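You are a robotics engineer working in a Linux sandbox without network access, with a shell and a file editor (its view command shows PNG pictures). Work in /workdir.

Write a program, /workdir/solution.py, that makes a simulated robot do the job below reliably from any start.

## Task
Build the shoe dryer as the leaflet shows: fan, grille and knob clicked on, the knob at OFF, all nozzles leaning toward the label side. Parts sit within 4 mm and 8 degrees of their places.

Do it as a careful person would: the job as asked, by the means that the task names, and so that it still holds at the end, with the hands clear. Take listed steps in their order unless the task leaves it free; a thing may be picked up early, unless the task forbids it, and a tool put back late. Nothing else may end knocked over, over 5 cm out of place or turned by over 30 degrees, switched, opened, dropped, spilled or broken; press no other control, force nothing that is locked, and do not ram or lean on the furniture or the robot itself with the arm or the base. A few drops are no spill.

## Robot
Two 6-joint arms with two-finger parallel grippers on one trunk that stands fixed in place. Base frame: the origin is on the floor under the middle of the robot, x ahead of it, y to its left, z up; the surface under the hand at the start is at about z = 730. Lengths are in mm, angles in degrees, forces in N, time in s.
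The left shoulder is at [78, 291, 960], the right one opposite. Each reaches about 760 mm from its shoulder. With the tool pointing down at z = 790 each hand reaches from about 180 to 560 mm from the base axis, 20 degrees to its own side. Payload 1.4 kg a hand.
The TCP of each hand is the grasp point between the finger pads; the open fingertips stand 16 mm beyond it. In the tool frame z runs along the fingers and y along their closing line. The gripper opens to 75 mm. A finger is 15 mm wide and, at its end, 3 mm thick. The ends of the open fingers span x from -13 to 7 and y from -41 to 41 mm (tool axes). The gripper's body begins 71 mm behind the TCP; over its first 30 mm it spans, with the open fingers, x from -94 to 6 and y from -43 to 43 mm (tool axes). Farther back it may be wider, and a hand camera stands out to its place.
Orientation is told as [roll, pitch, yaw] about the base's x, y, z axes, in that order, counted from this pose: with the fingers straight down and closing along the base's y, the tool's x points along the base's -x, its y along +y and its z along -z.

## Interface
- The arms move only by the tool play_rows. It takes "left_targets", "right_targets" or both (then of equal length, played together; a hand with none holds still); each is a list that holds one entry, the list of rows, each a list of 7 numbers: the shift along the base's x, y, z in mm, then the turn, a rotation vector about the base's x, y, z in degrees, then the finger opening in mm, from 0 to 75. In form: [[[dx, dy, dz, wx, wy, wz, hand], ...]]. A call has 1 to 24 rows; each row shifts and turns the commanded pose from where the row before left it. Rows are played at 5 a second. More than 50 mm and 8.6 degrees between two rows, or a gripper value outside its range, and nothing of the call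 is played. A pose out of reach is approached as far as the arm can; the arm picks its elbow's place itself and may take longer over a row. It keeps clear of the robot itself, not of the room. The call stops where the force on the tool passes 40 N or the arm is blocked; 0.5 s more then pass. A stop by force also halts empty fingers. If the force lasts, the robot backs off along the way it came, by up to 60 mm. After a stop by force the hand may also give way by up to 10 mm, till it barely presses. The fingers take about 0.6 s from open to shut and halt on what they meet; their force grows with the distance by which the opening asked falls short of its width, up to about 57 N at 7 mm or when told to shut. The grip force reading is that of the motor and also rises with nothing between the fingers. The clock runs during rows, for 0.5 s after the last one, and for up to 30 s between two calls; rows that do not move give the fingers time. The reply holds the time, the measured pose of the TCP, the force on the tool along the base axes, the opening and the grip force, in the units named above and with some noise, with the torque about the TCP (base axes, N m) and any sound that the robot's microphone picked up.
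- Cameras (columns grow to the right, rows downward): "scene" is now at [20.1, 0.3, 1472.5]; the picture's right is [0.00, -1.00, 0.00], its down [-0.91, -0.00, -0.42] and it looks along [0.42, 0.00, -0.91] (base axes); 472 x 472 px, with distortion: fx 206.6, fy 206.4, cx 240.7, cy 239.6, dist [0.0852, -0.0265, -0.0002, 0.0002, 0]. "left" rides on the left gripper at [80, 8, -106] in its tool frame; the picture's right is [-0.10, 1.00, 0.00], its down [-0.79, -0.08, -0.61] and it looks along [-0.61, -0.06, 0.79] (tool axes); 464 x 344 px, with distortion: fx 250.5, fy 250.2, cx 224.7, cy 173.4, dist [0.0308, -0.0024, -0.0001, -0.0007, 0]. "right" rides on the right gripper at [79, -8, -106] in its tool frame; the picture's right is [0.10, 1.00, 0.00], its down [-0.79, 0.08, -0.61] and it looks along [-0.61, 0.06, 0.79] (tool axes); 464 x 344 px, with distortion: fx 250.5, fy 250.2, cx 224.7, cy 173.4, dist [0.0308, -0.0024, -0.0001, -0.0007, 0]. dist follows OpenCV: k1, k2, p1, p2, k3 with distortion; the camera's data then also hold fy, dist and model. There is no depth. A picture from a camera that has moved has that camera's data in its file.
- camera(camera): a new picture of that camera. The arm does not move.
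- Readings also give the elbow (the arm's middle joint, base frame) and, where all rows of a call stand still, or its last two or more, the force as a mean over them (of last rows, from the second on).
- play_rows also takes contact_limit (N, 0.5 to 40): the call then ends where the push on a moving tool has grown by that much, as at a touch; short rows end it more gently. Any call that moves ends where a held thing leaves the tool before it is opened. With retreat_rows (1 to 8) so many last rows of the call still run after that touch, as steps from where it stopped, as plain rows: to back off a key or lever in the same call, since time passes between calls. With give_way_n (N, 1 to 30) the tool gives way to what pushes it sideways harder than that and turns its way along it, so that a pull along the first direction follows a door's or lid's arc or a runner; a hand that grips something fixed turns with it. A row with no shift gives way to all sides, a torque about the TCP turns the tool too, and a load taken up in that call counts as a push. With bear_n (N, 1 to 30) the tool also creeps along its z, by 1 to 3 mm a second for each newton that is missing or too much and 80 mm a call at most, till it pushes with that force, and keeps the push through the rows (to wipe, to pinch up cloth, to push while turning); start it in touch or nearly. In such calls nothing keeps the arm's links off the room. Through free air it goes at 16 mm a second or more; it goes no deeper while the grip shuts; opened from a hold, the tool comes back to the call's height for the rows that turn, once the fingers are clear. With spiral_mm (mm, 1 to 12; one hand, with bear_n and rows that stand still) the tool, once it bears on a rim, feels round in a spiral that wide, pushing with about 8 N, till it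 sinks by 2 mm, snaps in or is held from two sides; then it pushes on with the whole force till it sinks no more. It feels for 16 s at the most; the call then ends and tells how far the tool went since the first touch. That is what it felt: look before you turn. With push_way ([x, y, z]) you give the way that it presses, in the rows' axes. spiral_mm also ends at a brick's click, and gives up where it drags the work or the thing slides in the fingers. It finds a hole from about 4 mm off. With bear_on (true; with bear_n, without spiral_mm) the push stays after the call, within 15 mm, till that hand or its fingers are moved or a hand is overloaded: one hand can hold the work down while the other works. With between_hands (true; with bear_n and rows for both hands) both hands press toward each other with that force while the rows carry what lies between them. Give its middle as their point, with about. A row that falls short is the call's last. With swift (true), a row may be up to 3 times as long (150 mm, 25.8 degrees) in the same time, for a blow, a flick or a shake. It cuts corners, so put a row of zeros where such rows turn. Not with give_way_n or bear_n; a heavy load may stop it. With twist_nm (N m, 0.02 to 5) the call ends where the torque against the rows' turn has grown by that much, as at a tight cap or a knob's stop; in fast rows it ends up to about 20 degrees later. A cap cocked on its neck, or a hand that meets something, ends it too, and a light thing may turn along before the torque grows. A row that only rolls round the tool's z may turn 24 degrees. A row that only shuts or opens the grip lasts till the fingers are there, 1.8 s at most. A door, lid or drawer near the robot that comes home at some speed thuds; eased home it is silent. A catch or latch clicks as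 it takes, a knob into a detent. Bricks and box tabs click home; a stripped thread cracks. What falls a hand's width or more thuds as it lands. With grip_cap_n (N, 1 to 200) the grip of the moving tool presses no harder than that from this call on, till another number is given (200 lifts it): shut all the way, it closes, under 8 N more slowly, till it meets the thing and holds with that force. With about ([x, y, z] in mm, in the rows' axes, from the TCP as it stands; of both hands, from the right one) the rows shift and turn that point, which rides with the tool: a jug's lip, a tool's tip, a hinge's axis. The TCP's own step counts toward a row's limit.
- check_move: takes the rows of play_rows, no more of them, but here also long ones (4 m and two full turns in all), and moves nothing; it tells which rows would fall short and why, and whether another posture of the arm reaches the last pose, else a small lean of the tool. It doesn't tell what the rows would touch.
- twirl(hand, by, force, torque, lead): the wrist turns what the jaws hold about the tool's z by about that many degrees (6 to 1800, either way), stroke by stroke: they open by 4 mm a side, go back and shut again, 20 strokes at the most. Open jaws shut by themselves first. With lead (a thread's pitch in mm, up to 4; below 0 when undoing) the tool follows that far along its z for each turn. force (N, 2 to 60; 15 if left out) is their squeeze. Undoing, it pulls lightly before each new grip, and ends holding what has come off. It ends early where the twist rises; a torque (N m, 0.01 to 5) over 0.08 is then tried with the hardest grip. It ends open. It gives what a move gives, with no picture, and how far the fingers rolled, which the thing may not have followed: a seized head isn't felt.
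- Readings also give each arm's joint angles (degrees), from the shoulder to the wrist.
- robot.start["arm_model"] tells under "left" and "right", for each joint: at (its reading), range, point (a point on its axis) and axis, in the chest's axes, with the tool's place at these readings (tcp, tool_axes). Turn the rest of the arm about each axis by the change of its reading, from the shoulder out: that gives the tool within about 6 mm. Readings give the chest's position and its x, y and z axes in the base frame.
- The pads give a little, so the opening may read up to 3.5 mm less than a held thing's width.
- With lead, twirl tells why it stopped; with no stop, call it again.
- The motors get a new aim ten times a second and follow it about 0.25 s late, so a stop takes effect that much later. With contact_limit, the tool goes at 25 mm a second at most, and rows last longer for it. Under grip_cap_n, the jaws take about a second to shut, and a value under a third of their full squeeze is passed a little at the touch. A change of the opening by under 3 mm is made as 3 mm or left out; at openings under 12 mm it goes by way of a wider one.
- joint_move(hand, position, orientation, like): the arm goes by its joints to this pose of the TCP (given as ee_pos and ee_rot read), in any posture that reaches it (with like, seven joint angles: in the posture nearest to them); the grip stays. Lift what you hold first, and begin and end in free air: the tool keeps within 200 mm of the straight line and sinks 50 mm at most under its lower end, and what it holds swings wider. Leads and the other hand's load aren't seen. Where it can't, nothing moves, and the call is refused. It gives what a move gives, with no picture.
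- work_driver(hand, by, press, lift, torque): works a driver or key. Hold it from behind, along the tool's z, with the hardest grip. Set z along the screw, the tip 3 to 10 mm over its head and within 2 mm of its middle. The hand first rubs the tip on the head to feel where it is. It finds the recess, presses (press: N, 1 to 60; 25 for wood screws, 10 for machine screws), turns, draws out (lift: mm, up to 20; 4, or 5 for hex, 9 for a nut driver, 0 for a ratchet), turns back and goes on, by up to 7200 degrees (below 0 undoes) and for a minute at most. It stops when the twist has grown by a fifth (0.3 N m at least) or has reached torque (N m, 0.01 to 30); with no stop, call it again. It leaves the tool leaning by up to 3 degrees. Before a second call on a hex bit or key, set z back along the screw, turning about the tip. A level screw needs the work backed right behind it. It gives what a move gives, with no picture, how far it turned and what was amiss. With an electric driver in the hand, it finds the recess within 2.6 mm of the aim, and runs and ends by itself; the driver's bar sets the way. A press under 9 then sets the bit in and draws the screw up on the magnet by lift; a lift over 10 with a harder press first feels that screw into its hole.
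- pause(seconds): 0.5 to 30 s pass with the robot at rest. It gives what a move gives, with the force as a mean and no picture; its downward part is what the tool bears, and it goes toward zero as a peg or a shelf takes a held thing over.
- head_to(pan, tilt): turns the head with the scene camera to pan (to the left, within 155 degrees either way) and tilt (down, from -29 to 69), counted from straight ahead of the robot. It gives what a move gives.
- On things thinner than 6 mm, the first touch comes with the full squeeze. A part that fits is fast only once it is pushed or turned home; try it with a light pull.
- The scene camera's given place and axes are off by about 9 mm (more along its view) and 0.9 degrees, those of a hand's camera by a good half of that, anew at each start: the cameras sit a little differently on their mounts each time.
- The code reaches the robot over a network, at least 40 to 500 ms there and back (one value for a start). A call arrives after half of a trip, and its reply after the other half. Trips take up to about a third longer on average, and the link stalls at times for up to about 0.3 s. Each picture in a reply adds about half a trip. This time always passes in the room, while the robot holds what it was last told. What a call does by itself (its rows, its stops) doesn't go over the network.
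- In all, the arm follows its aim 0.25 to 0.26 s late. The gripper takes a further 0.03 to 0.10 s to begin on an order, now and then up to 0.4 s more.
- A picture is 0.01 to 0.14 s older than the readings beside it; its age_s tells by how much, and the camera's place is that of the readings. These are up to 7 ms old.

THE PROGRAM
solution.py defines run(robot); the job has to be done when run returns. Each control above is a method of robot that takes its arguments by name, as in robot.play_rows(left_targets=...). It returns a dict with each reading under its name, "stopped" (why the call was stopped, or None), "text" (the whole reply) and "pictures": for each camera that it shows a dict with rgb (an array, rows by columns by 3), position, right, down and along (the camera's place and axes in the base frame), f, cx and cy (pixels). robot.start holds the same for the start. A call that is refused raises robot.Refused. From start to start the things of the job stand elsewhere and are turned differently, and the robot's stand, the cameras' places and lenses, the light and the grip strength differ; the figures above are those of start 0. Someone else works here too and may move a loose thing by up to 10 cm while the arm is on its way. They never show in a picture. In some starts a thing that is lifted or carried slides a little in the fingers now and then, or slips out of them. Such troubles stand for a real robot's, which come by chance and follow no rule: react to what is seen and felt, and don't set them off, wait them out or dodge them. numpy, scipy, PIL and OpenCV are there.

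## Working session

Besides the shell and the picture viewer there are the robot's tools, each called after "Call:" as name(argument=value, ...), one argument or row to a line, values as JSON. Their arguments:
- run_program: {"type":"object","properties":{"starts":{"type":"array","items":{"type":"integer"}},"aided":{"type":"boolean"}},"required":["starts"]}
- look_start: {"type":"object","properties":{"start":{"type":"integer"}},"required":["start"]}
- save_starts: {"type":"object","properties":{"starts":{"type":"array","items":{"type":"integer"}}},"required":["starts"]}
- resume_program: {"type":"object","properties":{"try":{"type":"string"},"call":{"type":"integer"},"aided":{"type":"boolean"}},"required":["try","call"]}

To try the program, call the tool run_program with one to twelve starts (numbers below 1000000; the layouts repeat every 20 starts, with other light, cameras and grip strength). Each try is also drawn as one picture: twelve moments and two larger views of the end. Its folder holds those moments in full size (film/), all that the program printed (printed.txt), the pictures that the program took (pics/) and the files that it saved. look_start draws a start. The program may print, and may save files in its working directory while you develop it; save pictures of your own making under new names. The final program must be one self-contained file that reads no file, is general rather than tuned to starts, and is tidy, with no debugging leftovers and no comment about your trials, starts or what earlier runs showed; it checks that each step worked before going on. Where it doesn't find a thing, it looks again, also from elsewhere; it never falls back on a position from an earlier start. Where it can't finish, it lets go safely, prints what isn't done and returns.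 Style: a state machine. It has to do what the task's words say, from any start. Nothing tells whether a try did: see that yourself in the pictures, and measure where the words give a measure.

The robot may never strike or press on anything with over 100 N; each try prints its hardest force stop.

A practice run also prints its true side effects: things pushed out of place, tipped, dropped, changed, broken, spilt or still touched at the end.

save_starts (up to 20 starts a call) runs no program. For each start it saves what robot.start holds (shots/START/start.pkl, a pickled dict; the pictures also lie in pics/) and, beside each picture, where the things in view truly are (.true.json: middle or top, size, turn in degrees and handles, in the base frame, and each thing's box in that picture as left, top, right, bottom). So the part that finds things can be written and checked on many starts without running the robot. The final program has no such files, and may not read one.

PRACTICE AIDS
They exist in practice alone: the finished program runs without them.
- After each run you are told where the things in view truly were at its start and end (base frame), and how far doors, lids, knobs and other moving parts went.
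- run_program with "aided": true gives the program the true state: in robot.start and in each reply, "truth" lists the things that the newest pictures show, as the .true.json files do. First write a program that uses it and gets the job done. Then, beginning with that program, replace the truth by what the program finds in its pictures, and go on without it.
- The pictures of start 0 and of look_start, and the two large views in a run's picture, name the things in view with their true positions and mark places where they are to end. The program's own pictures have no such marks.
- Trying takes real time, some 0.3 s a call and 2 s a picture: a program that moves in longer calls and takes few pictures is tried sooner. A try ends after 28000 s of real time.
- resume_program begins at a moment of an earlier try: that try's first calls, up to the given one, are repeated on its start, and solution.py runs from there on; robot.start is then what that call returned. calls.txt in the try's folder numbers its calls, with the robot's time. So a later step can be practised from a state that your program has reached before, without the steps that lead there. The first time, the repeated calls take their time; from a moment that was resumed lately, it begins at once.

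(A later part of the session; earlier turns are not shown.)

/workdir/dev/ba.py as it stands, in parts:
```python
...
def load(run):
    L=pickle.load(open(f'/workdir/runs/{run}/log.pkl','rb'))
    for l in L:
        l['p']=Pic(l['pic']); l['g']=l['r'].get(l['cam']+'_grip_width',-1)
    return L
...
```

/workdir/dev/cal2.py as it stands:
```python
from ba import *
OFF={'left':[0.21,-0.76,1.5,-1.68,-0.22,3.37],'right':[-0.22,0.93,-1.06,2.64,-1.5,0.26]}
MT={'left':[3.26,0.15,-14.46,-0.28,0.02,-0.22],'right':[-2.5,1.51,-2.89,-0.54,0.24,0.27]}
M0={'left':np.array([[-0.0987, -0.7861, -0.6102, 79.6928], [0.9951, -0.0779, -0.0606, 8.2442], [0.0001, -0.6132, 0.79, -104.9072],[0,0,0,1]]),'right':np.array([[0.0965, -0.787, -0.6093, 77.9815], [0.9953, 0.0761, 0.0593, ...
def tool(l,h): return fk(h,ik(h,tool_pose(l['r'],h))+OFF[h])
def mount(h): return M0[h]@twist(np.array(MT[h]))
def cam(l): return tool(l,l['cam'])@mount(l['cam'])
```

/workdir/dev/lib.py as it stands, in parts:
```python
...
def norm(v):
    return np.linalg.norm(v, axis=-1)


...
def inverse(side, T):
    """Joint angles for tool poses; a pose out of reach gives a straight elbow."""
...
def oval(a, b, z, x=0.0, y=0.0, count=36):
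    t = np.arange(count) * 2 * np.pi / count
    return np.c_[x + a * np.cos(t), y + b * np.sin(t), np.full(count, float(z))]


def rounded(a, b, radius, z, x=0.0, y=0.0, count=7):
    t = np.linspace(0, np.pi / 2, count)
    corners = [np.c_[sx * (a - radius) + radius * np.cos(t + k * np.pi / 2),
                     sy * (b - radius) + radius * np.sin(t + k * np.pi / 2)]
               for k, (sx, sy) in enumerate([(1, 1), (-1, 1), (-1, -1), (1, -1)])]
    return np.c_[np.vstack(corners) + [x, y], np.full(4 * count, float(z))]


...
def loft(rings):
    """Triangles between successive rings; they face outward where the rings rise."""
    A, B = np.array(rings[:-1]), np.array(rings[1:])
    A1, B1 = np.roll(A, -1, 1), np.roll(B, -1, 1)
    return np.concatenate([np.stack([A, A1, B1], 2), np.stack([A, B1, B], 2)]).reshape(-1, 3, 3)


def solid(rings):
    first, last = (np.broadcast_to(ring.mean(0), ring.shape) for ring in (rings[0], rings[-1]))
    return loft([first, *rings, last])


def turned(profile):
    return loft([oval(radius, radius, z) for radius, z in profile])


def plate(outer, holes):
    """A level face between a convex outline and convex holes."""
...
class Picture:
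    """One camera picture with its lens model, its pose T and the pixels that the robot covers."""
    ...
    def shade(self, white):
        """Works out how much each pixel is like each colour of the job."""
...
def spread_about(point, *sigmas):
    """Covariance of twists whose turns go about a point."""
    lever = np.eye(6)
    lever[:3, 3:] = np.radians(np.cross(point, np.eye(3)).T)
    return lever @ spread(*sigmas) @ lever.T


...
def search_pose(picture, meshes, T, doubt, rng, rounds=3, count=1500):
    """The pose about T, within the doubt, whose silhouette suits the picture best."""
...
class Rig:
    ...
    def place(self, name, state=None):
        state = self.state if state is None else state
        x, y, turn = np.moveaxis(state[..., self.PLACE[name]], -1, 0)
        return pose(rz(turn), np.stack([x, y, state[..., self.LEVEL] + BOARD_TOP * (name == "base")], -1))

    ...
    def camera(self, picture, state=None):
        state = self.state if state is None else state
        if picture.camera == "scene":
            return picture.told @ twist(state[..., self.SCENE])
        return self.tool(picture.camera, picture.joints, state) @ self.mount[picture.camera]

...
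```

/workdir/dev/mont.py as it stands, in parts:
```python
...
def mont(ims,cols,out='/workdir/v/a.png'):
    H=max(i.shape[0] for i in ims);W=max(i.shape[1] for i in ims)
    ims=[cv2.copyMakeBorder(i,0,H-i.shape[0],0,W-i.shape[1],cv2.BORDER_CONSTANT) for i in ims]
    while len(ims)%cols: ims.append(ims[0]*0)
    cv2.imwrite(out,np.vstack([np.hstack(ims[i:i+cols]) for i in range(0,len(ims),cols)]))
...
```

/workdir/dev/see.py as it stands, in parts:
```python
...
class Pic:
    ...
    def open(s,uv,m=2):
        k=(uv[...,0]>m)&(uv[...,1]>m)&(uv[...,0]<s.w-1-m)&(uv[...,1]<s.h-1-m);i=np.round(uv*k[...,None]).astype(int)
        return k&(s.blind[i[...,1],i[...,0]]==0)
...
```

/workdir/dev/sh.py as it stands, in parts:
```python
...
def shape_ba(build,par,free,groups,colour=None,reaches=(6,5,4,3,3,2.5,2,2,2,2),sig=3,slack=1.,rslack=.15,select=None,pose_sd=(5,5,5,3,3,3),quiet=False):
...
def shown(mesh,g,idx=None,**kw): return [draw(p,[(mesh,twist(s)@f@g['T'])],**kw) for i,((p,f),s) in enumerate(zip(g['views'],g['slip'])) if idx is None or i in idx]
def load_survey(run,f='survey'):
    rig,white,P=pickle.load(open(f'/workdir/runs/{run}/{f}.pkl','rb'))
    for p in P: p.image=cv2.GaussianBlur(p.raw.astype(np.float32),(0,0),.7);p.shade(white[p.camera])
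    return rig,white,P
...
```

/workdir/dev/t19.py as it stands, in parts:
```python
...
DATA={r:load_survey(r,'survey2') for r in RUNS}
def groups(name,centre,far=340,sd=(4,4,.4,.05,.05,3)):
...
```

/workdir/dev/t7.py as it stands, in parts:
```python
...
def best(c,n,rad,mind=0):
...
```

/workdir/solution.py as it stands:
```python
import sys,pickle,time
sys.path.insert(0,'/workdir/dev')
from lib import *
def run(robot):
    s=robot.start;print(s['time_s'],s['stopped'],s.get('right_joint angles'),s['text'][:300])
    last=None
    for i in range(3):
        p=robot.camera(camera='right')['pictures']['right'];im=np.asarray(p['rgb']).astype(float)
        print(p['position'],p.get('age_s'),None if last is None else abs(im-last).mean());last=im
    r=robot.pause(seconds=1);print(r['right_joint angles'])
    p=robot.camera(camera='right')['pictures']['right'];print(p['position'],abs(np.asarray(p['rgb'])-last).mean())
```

Call:
resume_program(
  try="012_start8",
  call=59,
)

```text
start 8: the program ran to its end; ended at 122 s after 5 calls; force stops 0; side effects: none; picture: runs/013_start8/film.png
truly, at the start (base frame, mm): white dryer base middle [546.0, -88.0, 775.0], turned -2.0 degrees; blue air filter middle [337.0, 104.0, 747.0], turned -119.0 degrees; short air tube middle [618.0, 182.0, 777.0], turned 126.0 degrees; small orange nozzle middle [407.0, 139.0, 771.0], turned 93.0 degrees; short air tube middle [636.0, -281.0, 777.0], turned -56.0 degrees; small orange nozzle middle [416.0, -287.0, 771.0], turned 110.0 degrees; long air tube middle [672.0, 298.0, 795.0], turned -54.0 degrees; large orange nozzle middle [447.0, 251.0, 780.0], turned -144.0 degrees; long air tube middle [353.0, -377.0, 805.0], turned -98.0 degrees; large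 orange nozzle middle [479.0, -372.0, 780.0], turned -125.0 degrees; black fan rotor middle [446.0, 364.0, 754.0], turned 133.0 degrees; grey fan grille middle [320.0, -112.0, 749.0], turned 78.0 degrees; black timer knob middle [368.0, -208.0, 748.0], turned -162.0 degrees; brown work board middle [485.0, -52.0, 744.0], turned -91.0 degrees
truly, at the end (base frame, mm): white dryer base middle [546.0, -88.0, 775.0], turned -2.0 degrees; blue air filter middle [337.0, 104.0, 747.0], turned -119.0 degrees; short air tube middle [618.0, 182.0, 777.0], turned 126.0 degrees; small orange nozzle middle [407.0, 139.0, 771.0], turned 93.0 degrees; short air tube middle [636.0, -281.0, 777.0], turned -56.0 degrees; small orange nozzle middle [416.0, -287.0, 771.0], turned 110.0 degrees; long air tube middle [672.0, 298.0, 795.0], turned -54.0 degrees; large orange nozzle middle [447.0, 251.0, 780.0], turned -144.0 degrees; long air tube middle [353.0, -377.0, 805.0], turned -98.0 degrees; large orange nozzle middle [479.0, -372.0, 780.0], turned -125.0 degrees; black fan rotor middle [446.0, 364.0, 754.0], turned 133.0 degrees; grey fan grille middle [320.0, -112.0, 749.0], turned 78.0 degrees; black timer knob middle [368.0, -208.0, 748.0], turned -162.0 degrees; brown work board middle [485.0, -52.0, 744.0], turned -91.0 degrees
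119.4 None [-1.1, 21.8, 0.0, 91.3, 54.8, 89.5, -75.5] time_s: 119.4
left_ee_pos: [272.6, 490.9, 1032.6]
left_ee_rot: [1.2, -19.1, 38.2]
left_ft_force: [-0.1, 0.7, 0.0]
left_mean force: [0.32, 0.25, -0.1]
left_moment: [0.02, 0.0, -0.01]
left_grip_width: 75.0
left_finger_force: 0.1
left_joint angles: [-41.3, -4.0, 0.0, 96.2, 68.7, 90.2, -3.0]
left_elbow:
[ 431.4 -428.6 1026.6] 0.027 None
[ 431.5 -428.6 1026.6] 0.026 12.977796712109061
[ 431.5 -428.6 1026.5] 0.049 12.299869687249398
[-1.1, 21.0, 0.0, 92.4, 54.1, 89.5, -75.5]
[ 427.8 -428.9 1027.1] 15.803875133654103
```

```bash
cd /workdir/dev; python3 - <<'E'
from t14 import *
import glob
rig,w,P=load_survey('012_start8','survey2');p=P[26];rng=np.random.default_rng(0);ms=FIXTURES['board'].meshes
for f in sorted(glob.glob('../runs/013_start8/pics/*right.png'))[-4:]:
    d=json.load(open(f[:-3]+'json'));d['rgb']=cv2.imread(f)[...,::-1];q=Picture('right',d);q.blind=p.blind;q.shade(w['right']);q.joints=inverse('right',q.told@inv(rig.told_mount['right']));q.T=rig.camera(q)
    T=inv(q.T)@rig.place('board');D=spread_about(np.array([280,-35,20.]),30,30,30,4,4,4);best=None
    for i in range(8):
        g=Fit([(q,np.eye(4),(),.01)],ms,search_pose(q,ms[:1],T,D,rng,4,4000),D,(12,8,6,4,3,2,2))
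        if best is None or g.quality>best.quality: best=g
    C=rig.place('board')@inv(best.T);print(f[-14:],round(best.quality,2),C[:3,3],rig.aim('right',C@inv(rig.mount['right'])),q.joints)
E
cat ../runs/013_start8/calls.txt | tail -7
```

```text
/077_right.png 0.51 [ 458.41 -419.23 1051.67] [-0.48 23.12 82.48 57.61 -0.72 75.44] [-1.3  21.9  91.25 54.65  0.61 75.67]
/078_right.png 0.54 [ 458.74 -412.74 1044.89] [ 0.68 24.41 82.65 58.58 -2.08 75.04] [-1.3  21.9  91.25 54.6   0.61 75.67]
/079_right.png 0.57 [ 436.7  -424.2  1025.36] [-1.6  19.26 93.05 51.69  1.04 75.75] [-1.3  21.9  91.28 54.56  0.61 75.67]
/081_right.png 0.55 [ 429.34 -421.78 1019.4 ] [-1.14 19.22 94.65 52.6   0.36 75.42] [-1.36 20.98 92.41 54.19  0.63 75.74]
58 117.2 s camera
59 119.4 s play_rows
60 119.6 s camera
61 119.9 s camera
62 120.2 s camera
63 122.0 s pause
64 122.2 s camera
```

```bash
cd /workdir
cd dev; cat > t21.py <<'E'
from t19 import *
import cal2
DATA['012_start8'][2].pop(26)
def tube(p):
    a,b,w,h=p['a'],p['b'],p['w'],p['h'];R=[oval(a-w,b-w,0),oval(a,b,0),oval(a,b,h),oval(a-w,b-w,h),oval(a-w,b-w,0)];return [loft(R)]
def cyl(p): return [turned([(0,0),(p['r'],0),(p['r'],p['h']-p['c']),(p['r']-p['c'],p['h']),(0,p['h'])])]
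def fan(p): return [turned([(0,0),(p['r'],0),(p['r'],p['d']),(p['rb'],p['d']+.01),(p['rb'],p['hb']),(p['rh'],p['hb']),(p['rh'],p['h']),(0,p['h'])])]
ims=[]
for name,b,p,col,c in (('long air tube',tube,dict(a=21.3,b=16.5,w=2,h=130),'dark',65),('short air tube',tube,dict(a=16.5,b=13,w=2,h=75),'dark',37.5),
    ('blue air filter',cyl,dict(r=22.5,h=15,c=1),'blue',7.5),('grey fan grille',cyl,dict(r=28.5,h=19,c=.7),'dark',9.5),('black timer knob',cyl,dict(r=13.5,h=17,c=.7),'dark',8.5),('black fan rotor',fan,dict(r=19,d=2,rb=17.5,hb=14,rh=6,h=29),'dark',14.5)):
    G=groups(name,(0,0,c),360)
    m=shape_ba(b,p,list(p),G,col,reaches=(7,5,4,3,3,2,2,2),sig=2,slack=.6,rslack=.12)
    vs=sorted([(norm(inv(f@g['T'])[:3,3]),i,j) for i,g in enumerate(G) for j,(q,f) in enumerate(g['views'])])[:3]
    for d,i,j in vs: ims+=shown(m,G[i],[j],sc=4 if b!=tube else 2,crop=300,step=2)
mont(ims,6)
def base(p):
    h=p['h'];top=rounded(p['A']-p['c'],p['B']-p['c'],p['r']-p['c'],h);wall=[rounded(p['A'],p['B'],p['r'],z) for z in (p['f'],h-p['cz'])]
    holes=[[oval(p[k+'a']-i,p[k+'b']-i,z,x,y) for i,z in ((0,h),(0,h-p[k+'d']),(p[k+'w'],h-p[k+'d']),(p[k+'w'],h-p[k+'d']-.1))] for k,pl in (('l',LARGE_SOCKETS),('s',SMALL_SOCKETS)) for x,y in pl]
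    holes.append([oval(r,r,z,*WELL) for r,z in ((p['wo'],h),(p['wo'],h+p['wh']),(p['wi'],h+p['wh']),(p['wi'],h-p['ld']),(p['wl'],h-p['ld']),(p['wl'],p['wf']),(p['mr'],p['wf']),(p['mr'],p['mh']),(0,p['mh']))])
    return [loft(wall+[top]),*map(loft,holes),solid([oval(3,3,z,*KNOB_SHAFT,count=12) for z in (h,h+p['kh'])]),solid([rounded(p['A'],p['B'],p['r'],z) for z in (p['f']-.1,p['f'])]),plate(top,[x[0] for x in holes])]
p=dict(h=60.5,A=140,B=85,r=22.6,c=2.6,cz=4,f=8.5,la=22.3,lb=17.3,ld=20,lw=2,sa=17.3,sb=13.8,sd=20,sw=2,wo=25.5,wh=5,wi=23,ld2=0,wl=21.5,wf=16,mr=9,mh=22,kh=10);p['lz']=4
def base2(p):
    q=dict(p);T=base(q);h=p['h']
    T[5]=loft([oval(r,r,z,*WELL) for r,z in ((p['wo'],h),(p['wo'],h+p['wh']),(p['wi'],h+p['wh']),(p['wi'],h+p['wh']-p['lz']),(p['wl'],h+p['wh']-p['lz']),(p['wl'],p['wf']),(p['mr'],p['wf']),(p['mr'],p['mh']),(0,p['mh']))]);return T
G=[dict(T=rig.place('base'),sd=(.3,.3,.2,.02,.02,.1),views=[(q,inv(q.T)) for q in P if q.camera!='scene' and any(n[0] and n[1]=='base' and n[2]>200 for n in q.notes)]) for rig,w,P in DATA.values()]
m=shape_ba(base2,p,[k for k in p if k!='ld2'],G,'white',reaches=(4,4,3,3,2,2,2),sig=2,slack=.6,rslack=.12)
E
time python3 t21.py
```

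```text
long air tube [3, 3, 2, 3, 3, 4]
med 0.264 a=21.89(0.04) b=16.74(0.04) w=2.25(0.03) h=129.65(0.22)
short air tube [3, 4, 3, 4, 3, 3]
med 0.199 a=16.86(0.05) b=13.44(0.04) w=2.64(0.04) h=74.22(0.26)
blue air filter [2]
med 0.133 r=21.94(0.17) h=15.09(1.50) c=0.91(1.50)
grey fan grille [4]
med 0.097 r=28.46(0.16) h=19.29(1.35) c=0.58(1.41)
black timer knob [4, 2, 4, 2]
med 0.119 r=13.26(0.10) h=16.61(1.43) c=1.09(1.43)
black fan rotor [2, 6, 5, 3]
med 0.244 r=18.71(0.07) d=0.48(0.21) rb=18.91(0.06) hb=3.37(0.34) rh=5.71(0.08) h=27.76(0.30)
med 0.132 h=59.71(0.14) A=140.09(0.03) B=85.10(0.02) r=22.39(0.08) c=2.85(0.05) cz=3.11(0.05) f=8.59(0.17) la=22.13(0.02) lb=17.14(0.02) ld=20.14(0.07) lw=1.80(0.05) sa=17.23(0.03) sb=13.67(0.03) sd=21.20(0.10) sw=1.31(0.08) wo=25.53(0.02) wh=4.71(0.05) wi=22.89(0.02) wl=22.91(0.01) wf=14.26(0.28) mr=8.72(0.05) mh=24.46(0.32) kh=8.92(0.31) lz=-0.24(0.05)
real	0m9.713s
user	0m14.445s
sys	0m2.543s
```

View /workdir/v/a.png

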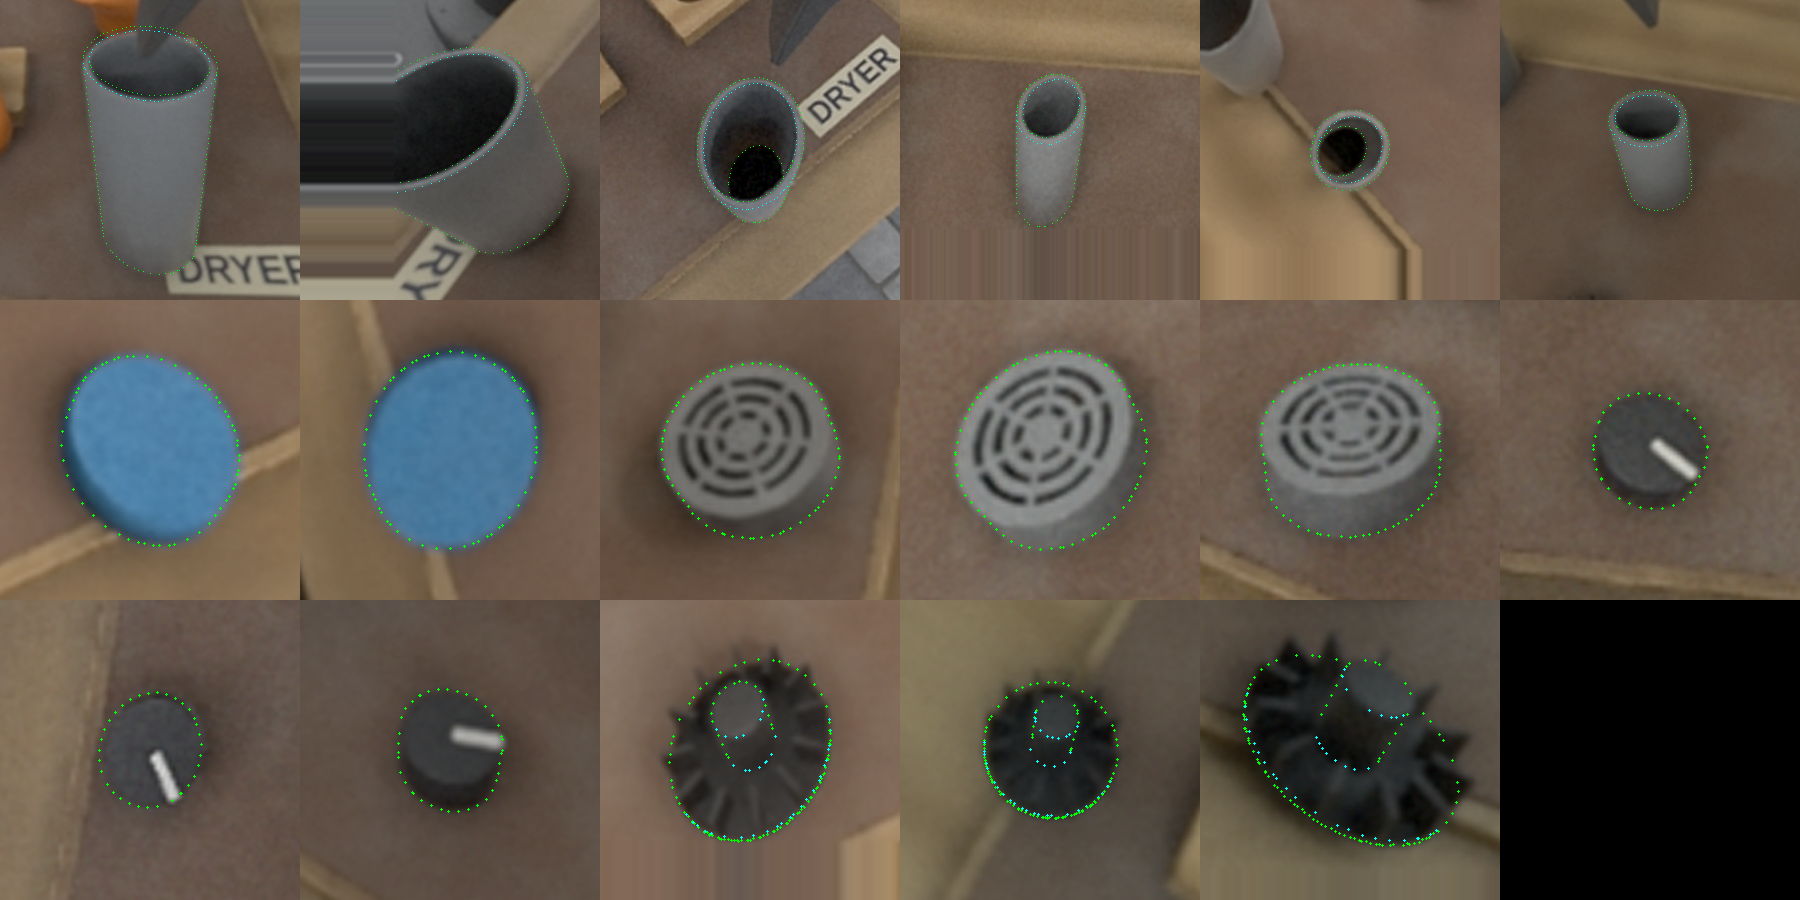

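```bash
cd /workdir && ls -la . src dev runs | head -120
```

```text
.:
total 48
drwxr-xr-x  9 agent agent 4096 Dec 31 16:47 .
drwxr-xr-x 22 root  root  4096 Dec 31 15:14 ..
-rw-r--r--  1 agent agent  666 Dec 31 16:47 build.py
drwxr-xr-x  3 agent agent 4096 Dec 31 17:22 dev
drwxr-xr-x  2 agent agent 4096 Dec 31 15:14 pics
drwxr-xr-x 17 agent agent 4096 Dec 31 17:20 runs
drwxr-xr-x 22 agent agent 4096 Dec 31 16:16 shots
-rw-r--r--  1 agent agent  593 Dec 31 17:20 solution.py
drwxr-xr-x  2 agent agent 4096 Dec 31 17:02 src
drwxr-xr-x  3 agent agent 4096 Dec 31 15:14 start0
drwxr-xr-x  2 agent agent 4096 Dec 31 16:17 v

dev:
total 348
drwxr-xr-x 3 agent agent   4096 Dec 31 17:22 .
drwxr-xr-x 9 agent agent   4096 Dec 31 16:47 ..
drwxr-xr-x 2 agent agent   4096 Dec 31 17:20 __pycache__
-rw-r--r-- 1 agent agent   2238 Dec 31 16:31 ba.py
-rw-r--r-- 1 agent agent   7728 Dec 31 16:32 base2.pkl
-rw-r--r-- 1 agent agent    641 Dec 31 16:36 cal2.py
-rw-r--r-- 1 agent agent   3542 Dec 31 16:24 ex.py
-rw-r--r-- 1 agent agent    775 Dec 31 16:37 finger.pkl
-rw-r--r-- 1 agent agent 141433 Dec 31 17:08 free.pkl
-rw-r--r-- 1 agent agent   2456 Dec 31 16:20 kin.py
-rw-r--r-- 1 agent agent  56064 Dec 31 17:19 lib.py
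-rw-r--r-- 1 agent agent    926 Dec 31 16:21 mont.py
-rw-r--r-- 1 agent agent   1042 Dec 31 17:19 noz.pkl
-rw-r--r-- 1 agent agent   7670 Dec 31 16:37 see.py
-rw-r--r-- 1 agent agent   4409 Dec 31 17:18 sh.py
-rw-r--r-- 1 agent agent    783 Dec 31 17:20 sol_survey.py
-rw-r--r-- 1 agent agent    655 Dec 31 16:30 t1.py
-rw-r--r-- 1 agent agent    386 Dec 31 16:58 t10.py
-rw-r--r-- 1 agent agent   1542 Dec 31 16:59 t11.py
-rw-r--r-- 1 agent agent    321 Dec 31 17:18 t12.py
-rw-r--r-- 1 agent agent   1733 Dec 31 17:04 t13.py
-rw-r--r-- 1 agent agent   1411 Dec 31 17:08 t14.py
-rw-r--r-- 1 agent agent   2717 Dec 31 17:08 t15.py
-rw-r--r-- 1 agent agent    480 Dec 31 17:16 t16.py
-rw-r--r-- 1 agent agent   3067 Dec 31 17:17 t17.py
-rw-r--r-- 1 agent agent   1341 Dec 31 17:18 t18.py
-rw-r--r-- 1 agent agent   2348 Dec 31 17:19 t19.py
-rw-r--r-- 1 agent agent   1774 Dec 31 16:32 t2.py
-rw-r--r-- 1 agent agent    557 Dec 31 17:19 t20.py
-rw-r--r-- 1 agent agent   2721 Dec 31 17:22 t21.py
-rw-r--r-- 1 agent agent    703 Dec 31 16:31 t3.py
-rw-r--r-- 1 agent agent   1797 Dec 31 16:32 t4.py
-rw-r--r-- 1 agent agent   3117 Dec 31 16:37 t5.py
-rw-r--r-- 1 agent agent   1301 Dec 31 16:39 t6.py
-rw-r--r-- 1 agent agent   1314 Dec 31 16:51 t7.py
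-rw-r--r-- 1 agent agent   1362 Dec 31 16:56 t8.py
-rw-r--r-- 1 agent agent    762 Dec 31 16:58 t9.py

runs:
total 68
drwxr-xr-x 17 agent agent 4096 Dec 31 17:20 .
drwxr-xr-x  9 agent agent 4096 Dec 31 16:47 ..
drwxr-xr-x  3 agent agent 4096 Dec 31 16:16 002_start1
drwxr-xr-x  4 agent agent 4096 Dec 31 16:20 003_start7
drwxr-xr-x  4 agent agent 4096 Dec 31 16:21 004_start15
drwxr-xr-x  4 agent agent 4096 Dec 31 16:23 005_start15
drwxr-xr-x  4 agent agent 4096 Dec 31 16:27 006_start2
drwxr-xr-x  4 agent agent 4096 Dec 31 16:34 007_start2
drwxr-xr-x  4 agent agent 4096 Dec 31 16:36 008_start2
drwxr-xr-x  4 agent agent 4096 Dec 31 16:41 009_start10
drwxr-xr-x  4 agent agent 4096 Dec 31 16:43 010_start10
drwxr-xr-x  4 agent agent 4096 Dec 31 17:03 011_start0
drwxr-xr-x  4 agent agent 4096 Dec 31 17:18 012_start16
drwxr-xr-x  4 agent agent 4096 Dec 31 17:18 012_start19
drwxr-xr-x  4 agent agent 4096 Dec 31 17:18 012_start3
drwxr-xr-x  4 agent agent 4096 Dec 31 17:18 012_start8
drwxr-xr-x  4 agent agent 4096 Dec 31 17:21 013_start8

src:
total 80
drwxr-xr-x 2 agent agent  4096 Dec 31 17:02 .
drwxr-xr-x 9 agent agent  4096 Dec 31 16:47 ..
-rw-r--r-- 1 agent agent  5675 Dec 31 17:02 a_geometry.py
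-rw-r--r-- 1 agent agent  5880 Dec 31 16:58 b_mesh.py
-rw-r--r-- 1 agent agent  5880 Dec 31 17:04 c_fixtures.py
-rw-r--r-- 1 agent agent 12284 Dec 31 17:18 d_vision.py
-rw-r--r-- 1 agent agent 10188 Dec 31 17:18 e_rig.py
-rw-r--r-- 1 agent agent  5339 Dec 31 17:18 g_world.py
-rw-r--r-- 1 agent agent  5442 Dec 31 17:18 h_arm.py
-rw-r--r-- 1 agent agent  5362 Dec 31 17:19 i_eyes.py
```

```bash
cd /workdir && cat build.py src/a_geometry.py src/b_mesh.py
```

```text
import glob,sys,re
def source(dev=True,upto='z'):
    out=[]
    for f in sorted(glob.glob('/workdir/src/*.py')):
        if f.split('/')[-1][0]>upto: continue
        s=open(f).read()
        if not dev:
            s=re.sub(r'(?ms)^[ ]*# DEV\{.*?# DEV\}\n','',s)
            s=''.join(l for l in s.splitlines(True) if not l.rstrip().endswith('# DEV'))
        out.append(s.rstrip('\n')+'\n')
    return '\n\n'.join(out)
if __name__=='__main__':
    open('/workdir/dev/lib.py','w').write(source(True))
    if 'final' in sys.argv: open('/workdir/solution.py','w').write(source(False))
    elif 'dev' in sys.argv: open('/workdir/solution.py','w').write(source(True))
"""Builds the shoe dryer in the order of its leaflet.

Both arms are first calibrated against their own fingers, the dryer base and the work board. Parts
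are found by fitting their shapes to the pictures, regripped on the table where no single grip can
bring them home, lined up by sight and pressed in by feel. Lengths are in mm, angles in degrees.
"""
import contextlib
import copy
import enum
import functools
import itertools

import cv2
import numpy as np
from scipy import ndimage
from scipy.interpolate import CubicSpline
from scipy.spatial import ConvexHull, Delaunay
from scipy.spatial.transform import Rotation

# ---------------------------------------------------------------- rigid geometry

UP = np.array([0.0, 0.0, 1.0])


def rotm(vector):
    return Rotation.from_rotvec(np.radians(vector)).as_matrix()


def rotvec(matrix):
    return np.degrees(Rotation.from_matrix(matrix).as_rotvec())


def axis_turn(axis, angle):
    """Rotation matrices about a coordinate axis, for one angle or an array of them."""
    angle = np.radians(angle)
    i, j = (axis + 1) % 3, (axis + 2) % 3
    R = np.zeros(np.shape(angle) + (3, 3))
    R[..., axis, axis] = 1
    R[..., i, i] = R[..., j, j] = np.cos(angle)
    R[..., j, i] = np.sin(angle)
    R[..., i, j] = -R[..., j, i]
    return R


rx, ry, rz = (functools.partial(axis_turn, axis) for axis in range(3))


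def pose(R=np.eye(3), p=(0.0, 0.0, 0.0)):
    T = np.zeros(np.broadcast_shapes(np.shape(R)[:-2], np.shape(p)[:-1]) + (4, 4))
    T[..., :3, :3], T[..., :3, 3], T[..., 3, 3] = R, p, 1
    return T


def inv(T):
    R = np.swapaxes(T[..., :3, :3], -1, -2)
    return pose(R, -(R @ T[..., :3, 3:])[..., 0])


def move(T, points):
    """Applies one pose to any array of points, or a stack of poses to a list of points."""
    if T.ndim == 2:
        return np.asarray(points) @ T[:3, :3].T + T[:3, 3]
    return np.asarray(points) @ np.swapaxes(T[..., :3, :3], -1, -2) + T[..., None, :3, 3]


def shifted(T, by):
    return pose(T[..., :3, :3], T[..., :3, 3] + by)


def twist(x):
    x = np.asarray(x, float)
    return pose(rotm(x[..., 3:]), x[..., :3])


def untwist(T):
    return np.concatenate([T[..., :3, 3], rotvec(T[..., :3, :3])], -1)


def step_between(A, B):
    """Shift and turn, in the outer axes, that take pose A to pose B."""
    turn = rotvec(B[..., :3, :3] @ np.swapaxes(A[..., :3, :3], -1, -2))
    return np.concatenate([B[..., :3, 3] - A[..., :3, 3], turn], -1)


def stepped(T, step):
    step = np.asarray(step, float)
    return pose(rotm(step[..., 3:]) @ T[..., :3, :3], T[..., :3, 3] + step[..., :3])


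def norm(v):
    return np.linalg.norm(v, axis=-1)


def unit(v):
    return v / (norm(v)[..., None] + 1e-12)


def dot(a, b):
    return np.einsum("...i,...i->...", a, b)


def angle_between(a, b):
    return np.degrees(np.arccos(np.clip(dot(unit(a), unit(b)), -1, 1)))


def turn_onto(a, b):
    """The shortest rotation that takes direction a to direction b."""
    return rotm(unit(np.cross(a, b) + 1e-9) * angle_between(a, b))


def heading(v):
    return np.degrees(np.arctan2(v[..., 1], v[..., 0]))


# ---------------------------------------------------------------- arm kinematics
# Joints: heading, shoulder, elbow, wrist pitch, wrist swing, tool roll.

SIDE = {"left": 1.0, "right": -1.0}
OTHER = {"left": "right", "right": "left"}
TOOL_DOWN = np.diag([-1.0, 1.0, -1.0])
UPPER_ARM = np.array([0.0, 0.0, 264.0])
FOREARM = np.array([245.0, 0.0, 60.0])
WRIST = np.array([0.0, 0.0, -74.0])
TOOL = np.array([44.0, 0.0, 166.3])
JOINT_LOW = np.array([-110.0, -60.0, 27.0, -88.0, -88.0, -118.0])
JOINT_HIGH = np.array([110.0, 118.0, 170.0, 88.0, 88.0, 118.0])


def arm_root(side):
    return np.array([60.0, 300.0 * SIDE[side], 960.0])


def arm_chain(side, q):
    """The tool's pose, the joints' places from shoulder to wrist, and the wrist swing's axis."""
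    q = np.moveaxis(np.asarray(q, float), -1, 0)
    plane = rz(q[0])
    shoulder = arm_root(side) + 20 * plane[..., 0]
    elbow = shoulder + plane @ ry(q[1]) @ UPPER_ARM
    pitch = elbow + plane @ ry(q[1] + q[2] - 90) @ FOREARM
    link = plane @ ry(q[1] + q[2] + q[3] - 180)
    swing = pitch + link @ WRIST
    R = link @ rx(q[4]) @ rz(q[5]) @ TOOL_DOWN
    return pose(R, swing + R @ TOOL), (shoulder, elbow, pitch, swing), link[..., 0]


def forward(side, q):
    return arm_chain(side, q)[0]


def inverse(side, T):
    """Joint angles for tool poses; a pose out of reach gives a straight elbow."""
    R = T[..., :3, :3]
    swing = T[..., :3, 3] - R @ TOOL - arm_root(side)
    plane = heading(swing)
    local = rz(-plane) @ R @ TOOL_DOWN
    pitch = np.degrees(np.arctan2(local[..., 0, 2], local[..., 2, 2]))
    drop = ry(pitch) @ WRIST
    out = np.hypot(swing[..., 0], swing[..., 1]) - 20 - drop[..., 0]
    up = swing[..., 2] - drop[..., 2]
    a, b = UPPER_ARM[2], norm(FOREARM)
    bend = np.arccos(np.clip((out ** 2 + up ** 2 - a * a - b * b) / (2 * a * b), -1, 1))
    shoulder = np.degrees(np.arctan2(out, up) - np.arctan2(b * np.sin(bend), a + b * np.cos(bend)))
    elbow = np.degrees(bend + np.arctan2(FOREARM[2], FOREARM[0]))
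    side_tilt = np.degrees(np.arcsin(np.clip(-local[..., 1, 2], -1, 1)))
    roll = np.degrees(np.arctan2(local[..., 1, 0], local[..., 1, 1]))
    wrist = (pitch - shoulder - elbow) % 360 - 180
    return np.stack([plane, shoulder, elbow, wrist, side_tilt, roll], -1)


def joint_room(q):
    """Degrees left to the nearest joint limit."""
    return np.minimum(q - JOINT_LOW, JOINT_HIGH - q).min(-1)


def read_pose(reply, side):
    roll, pitch, yaw = reply[side + "_ee_rot"]
    return pose(rz(yaw) @ ry(pitch) @ rx(roll) @ TOOL_DOWN, reply[side + "_ee_pos"])
# ---------------------------------------------------------------- meshes


def oval(a, b, z, x=0.0, y=0.0, count=36):
    t = np.arange(count) * 2 * np.pi / count
    return np.c_[x + a * np.cos(t), y + b * np.sin(t), np.full(count, float(z))]


def rounded(a, b, radius, z, x=0.0, y=0.0, count=7):
    t = np.linspace(0, np.pi / 2, count)
    corners = [np.c_[sx * (a - radius) + radius * np.cos(t + k * np.pi / 2),
                     sy * (b - radius) + radius * np.sin(t + k * np.pi / 2)]
               for k, (sx, sy) in enumerate([(1, 1), (-1, 1), (-1, -1), (1, -1)])]
    return np.c_[np.vstack(corners) + [x, y], np.full(4 * count, float(z))]


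def box(xs, ys, zs):
    return np.array(list(itertools.product(xs, ys, zs)), float)


def loft(rings):
    """Triangles between successive rings; they face outward where the rings rise."""
    A, B = np.array(rings[:-1]), np.array(rings[1:])
    A1, B1 = np.roll(A, -1, 1), np.roll(B, -1, 1)
    return np.concatenate([np.stack([A, A1, B1], 2), np.stack([A, B1, B], 2)]).reshape(-1, 3, 3)


def solid(rings):
    first, last = (np.broadcast_to(ring.mean(0), ring.shape) for ring in (rings[0], rings[-1]))
    return loft([first, *rings, last])


def turned(profile):
    return loft([oval(radius, radius, z) for radius, z in profile])


def plate(outer, holes):
    """A level face between a convex outline and convex holes."""
    points = np.vstack([outer, *holes])
    owner = np.concatenate([np.full(len(ring), i) for i, ring in enumerate([outer, *holes])])
    faces = Delaunay(points[:, :2]).simplices
    low, high = owner[faces].min(1), owner[faces].max(1)
    return points[faces[(low == 0) | (low != high)]]


class Mesh:
    """A triangle surface of one colour, which can tell its visible edges."""

    def __init__(self, colour, *patches):
        self.colour = colour
        tris = np.concatenate(patches)
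        normals = np.cross(tris[:, 1] - tris[:, 0], tris[:, 2] - tris[:, 0])
        self.keep = norm(normals) > 1e-7
        self.tris, self.normals = tris[self.keep], unit(normals[self.keep])
        corners = self.tris.reshape(-1, 3)
        _, self.first, faces = np.unique(np.round(corners, 4) + 0.0, axis=0, return_index=True, return_inverse=True)
        self.verts = corners[self.first]
        faces = faces.reshape(-1, 3)
        edges = np.sort(np.stack([faces, np.roll(faces, -1, 1)], 2).reshape(-1, 2), 1)
        order = np.lexsort(edges.T)
        shared = np.flatnonzero((edges[order][1:] == edges[order][:-1]).all(1))
        self.edges = edges[order][shared]
        self.sides = np.c_[order[shared], order[shared + 1]] // 3
        self.sharp = dot(*self.normals[self.sides.T]) < 0.5
        self.centre = (self.verts.min(0) + self.verts.max(0)) / 2
        self.radius = norm(self.verts - self.centre).max()

    def hides(self, eye, points, slack=2.0):
        """Which points lie behind the surface as seen from the eye."""
        rays, to_centre = points - eye, self.centre - eye
        length = norm(rays)
        near = np.flatnonzero(norm(np.cross(rays, to_centre)) < self.radius * length)
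        hidden = np.zeros(len(points), bool)
        if len(near):
            tris = self.tris[dot(self.normals, eye - self.tris[:, 0]) > 1e-3] - eye
            dual = np.cross(np.roll(tris, -1, 1), np.roll(tris, -2, 1))
            dual = (dual / dot(dual[:, 0], tris[:, 0])[:, None, None]).astype(np.float32)
            a, b, c = (rays[near].astype(np.float32) @ dual[:, k].T for k in range(3))
            limit = (length / (length - slack))[near, None]
            hidden[near] = ((np.minimum(np.minimum(a, b), c) >= 0) & (a + b + c > limit)).any(1)
        return hidden

    def outline(self, eye, step):
        """Points on the visible edges, step radians apart; their normals; which are silhouette."""
        front = (dot(self.normals, eye - self.tris[:, 0]) > 0)[self.sides]
        rim = front[:, 0] != front[:, 1]
        chosen = np.flatnonzero(rim | (self.sharp & front.all(1)))
        A, B = self.verts[self.edges[chosen].T]
        across = np.cross(unit(A - eye), unit(B - eye))
        ends = np.cumsum(norm(across))
        marks = np.arange(step / 2, ends[-1], step)
        i = np.searchsorted(ends, marks)
        share = ((ends[i] - marks) / norm(across)[i])[:, None]
        points, normals = A[i] * share + B[i] * (1 - share), unit(across[i])
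        normals *= np.sign(dot(normals, self.normals[self.sides[chosen[i]]].sum(1)))[:, None]
        seen = ~self.hides(eye, points + 0.25 * normals)
        self.last = self.edges[chosen[i]][seen], share[seen]  # DEV
        return points[seen], normals[seen], rim[chosen[i]][seen]


class Hull:
    """A convex solid for clearance tests."""

    def __init__(self, points):
        hull = ConvexHull(points)
        self.verts = hull.points[hull.vertices]
        ways = unit(box(*[(-1, 0, 1)] * 3)[np.arange(27) != 13])
        for normal in hull.equations[:, :3]:
            if (ways @ normal).max() < 0.985:
                ways = np.vstack([ways, normal])
        self.ways = ways.T.astype(np.float32)
        self.extents = (self.verts @ self.ways).max(0).astype(np.float32)

    def distance(self, points):
        return (points.astype(np.float32) @ self.ways - self.extents).max(-1)


def beads(start, end, radius, step):
    """A row of spheres, each as x, y, z and radius."""
    start, end = np.array(start, float), np.array(end, float)
    centres = np.linspace(start, end, int(np.ceil(norm(end - start) / step)) + 1)
    return np.c_[centres, np.full(len(centres), float(radius))]


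def bead_sheet(first, last, radius, step):
    """Spheres over the strip between two segments."""
    sides = np.array([first, last], float)
    count = int(np.ceil(norm(sides[1] - sides[0]).max() / step)) + 1
    return np.vstack([beads(a, b, radius, step) for a, b in np.linspace(sides[0], sides[1], count)])
```

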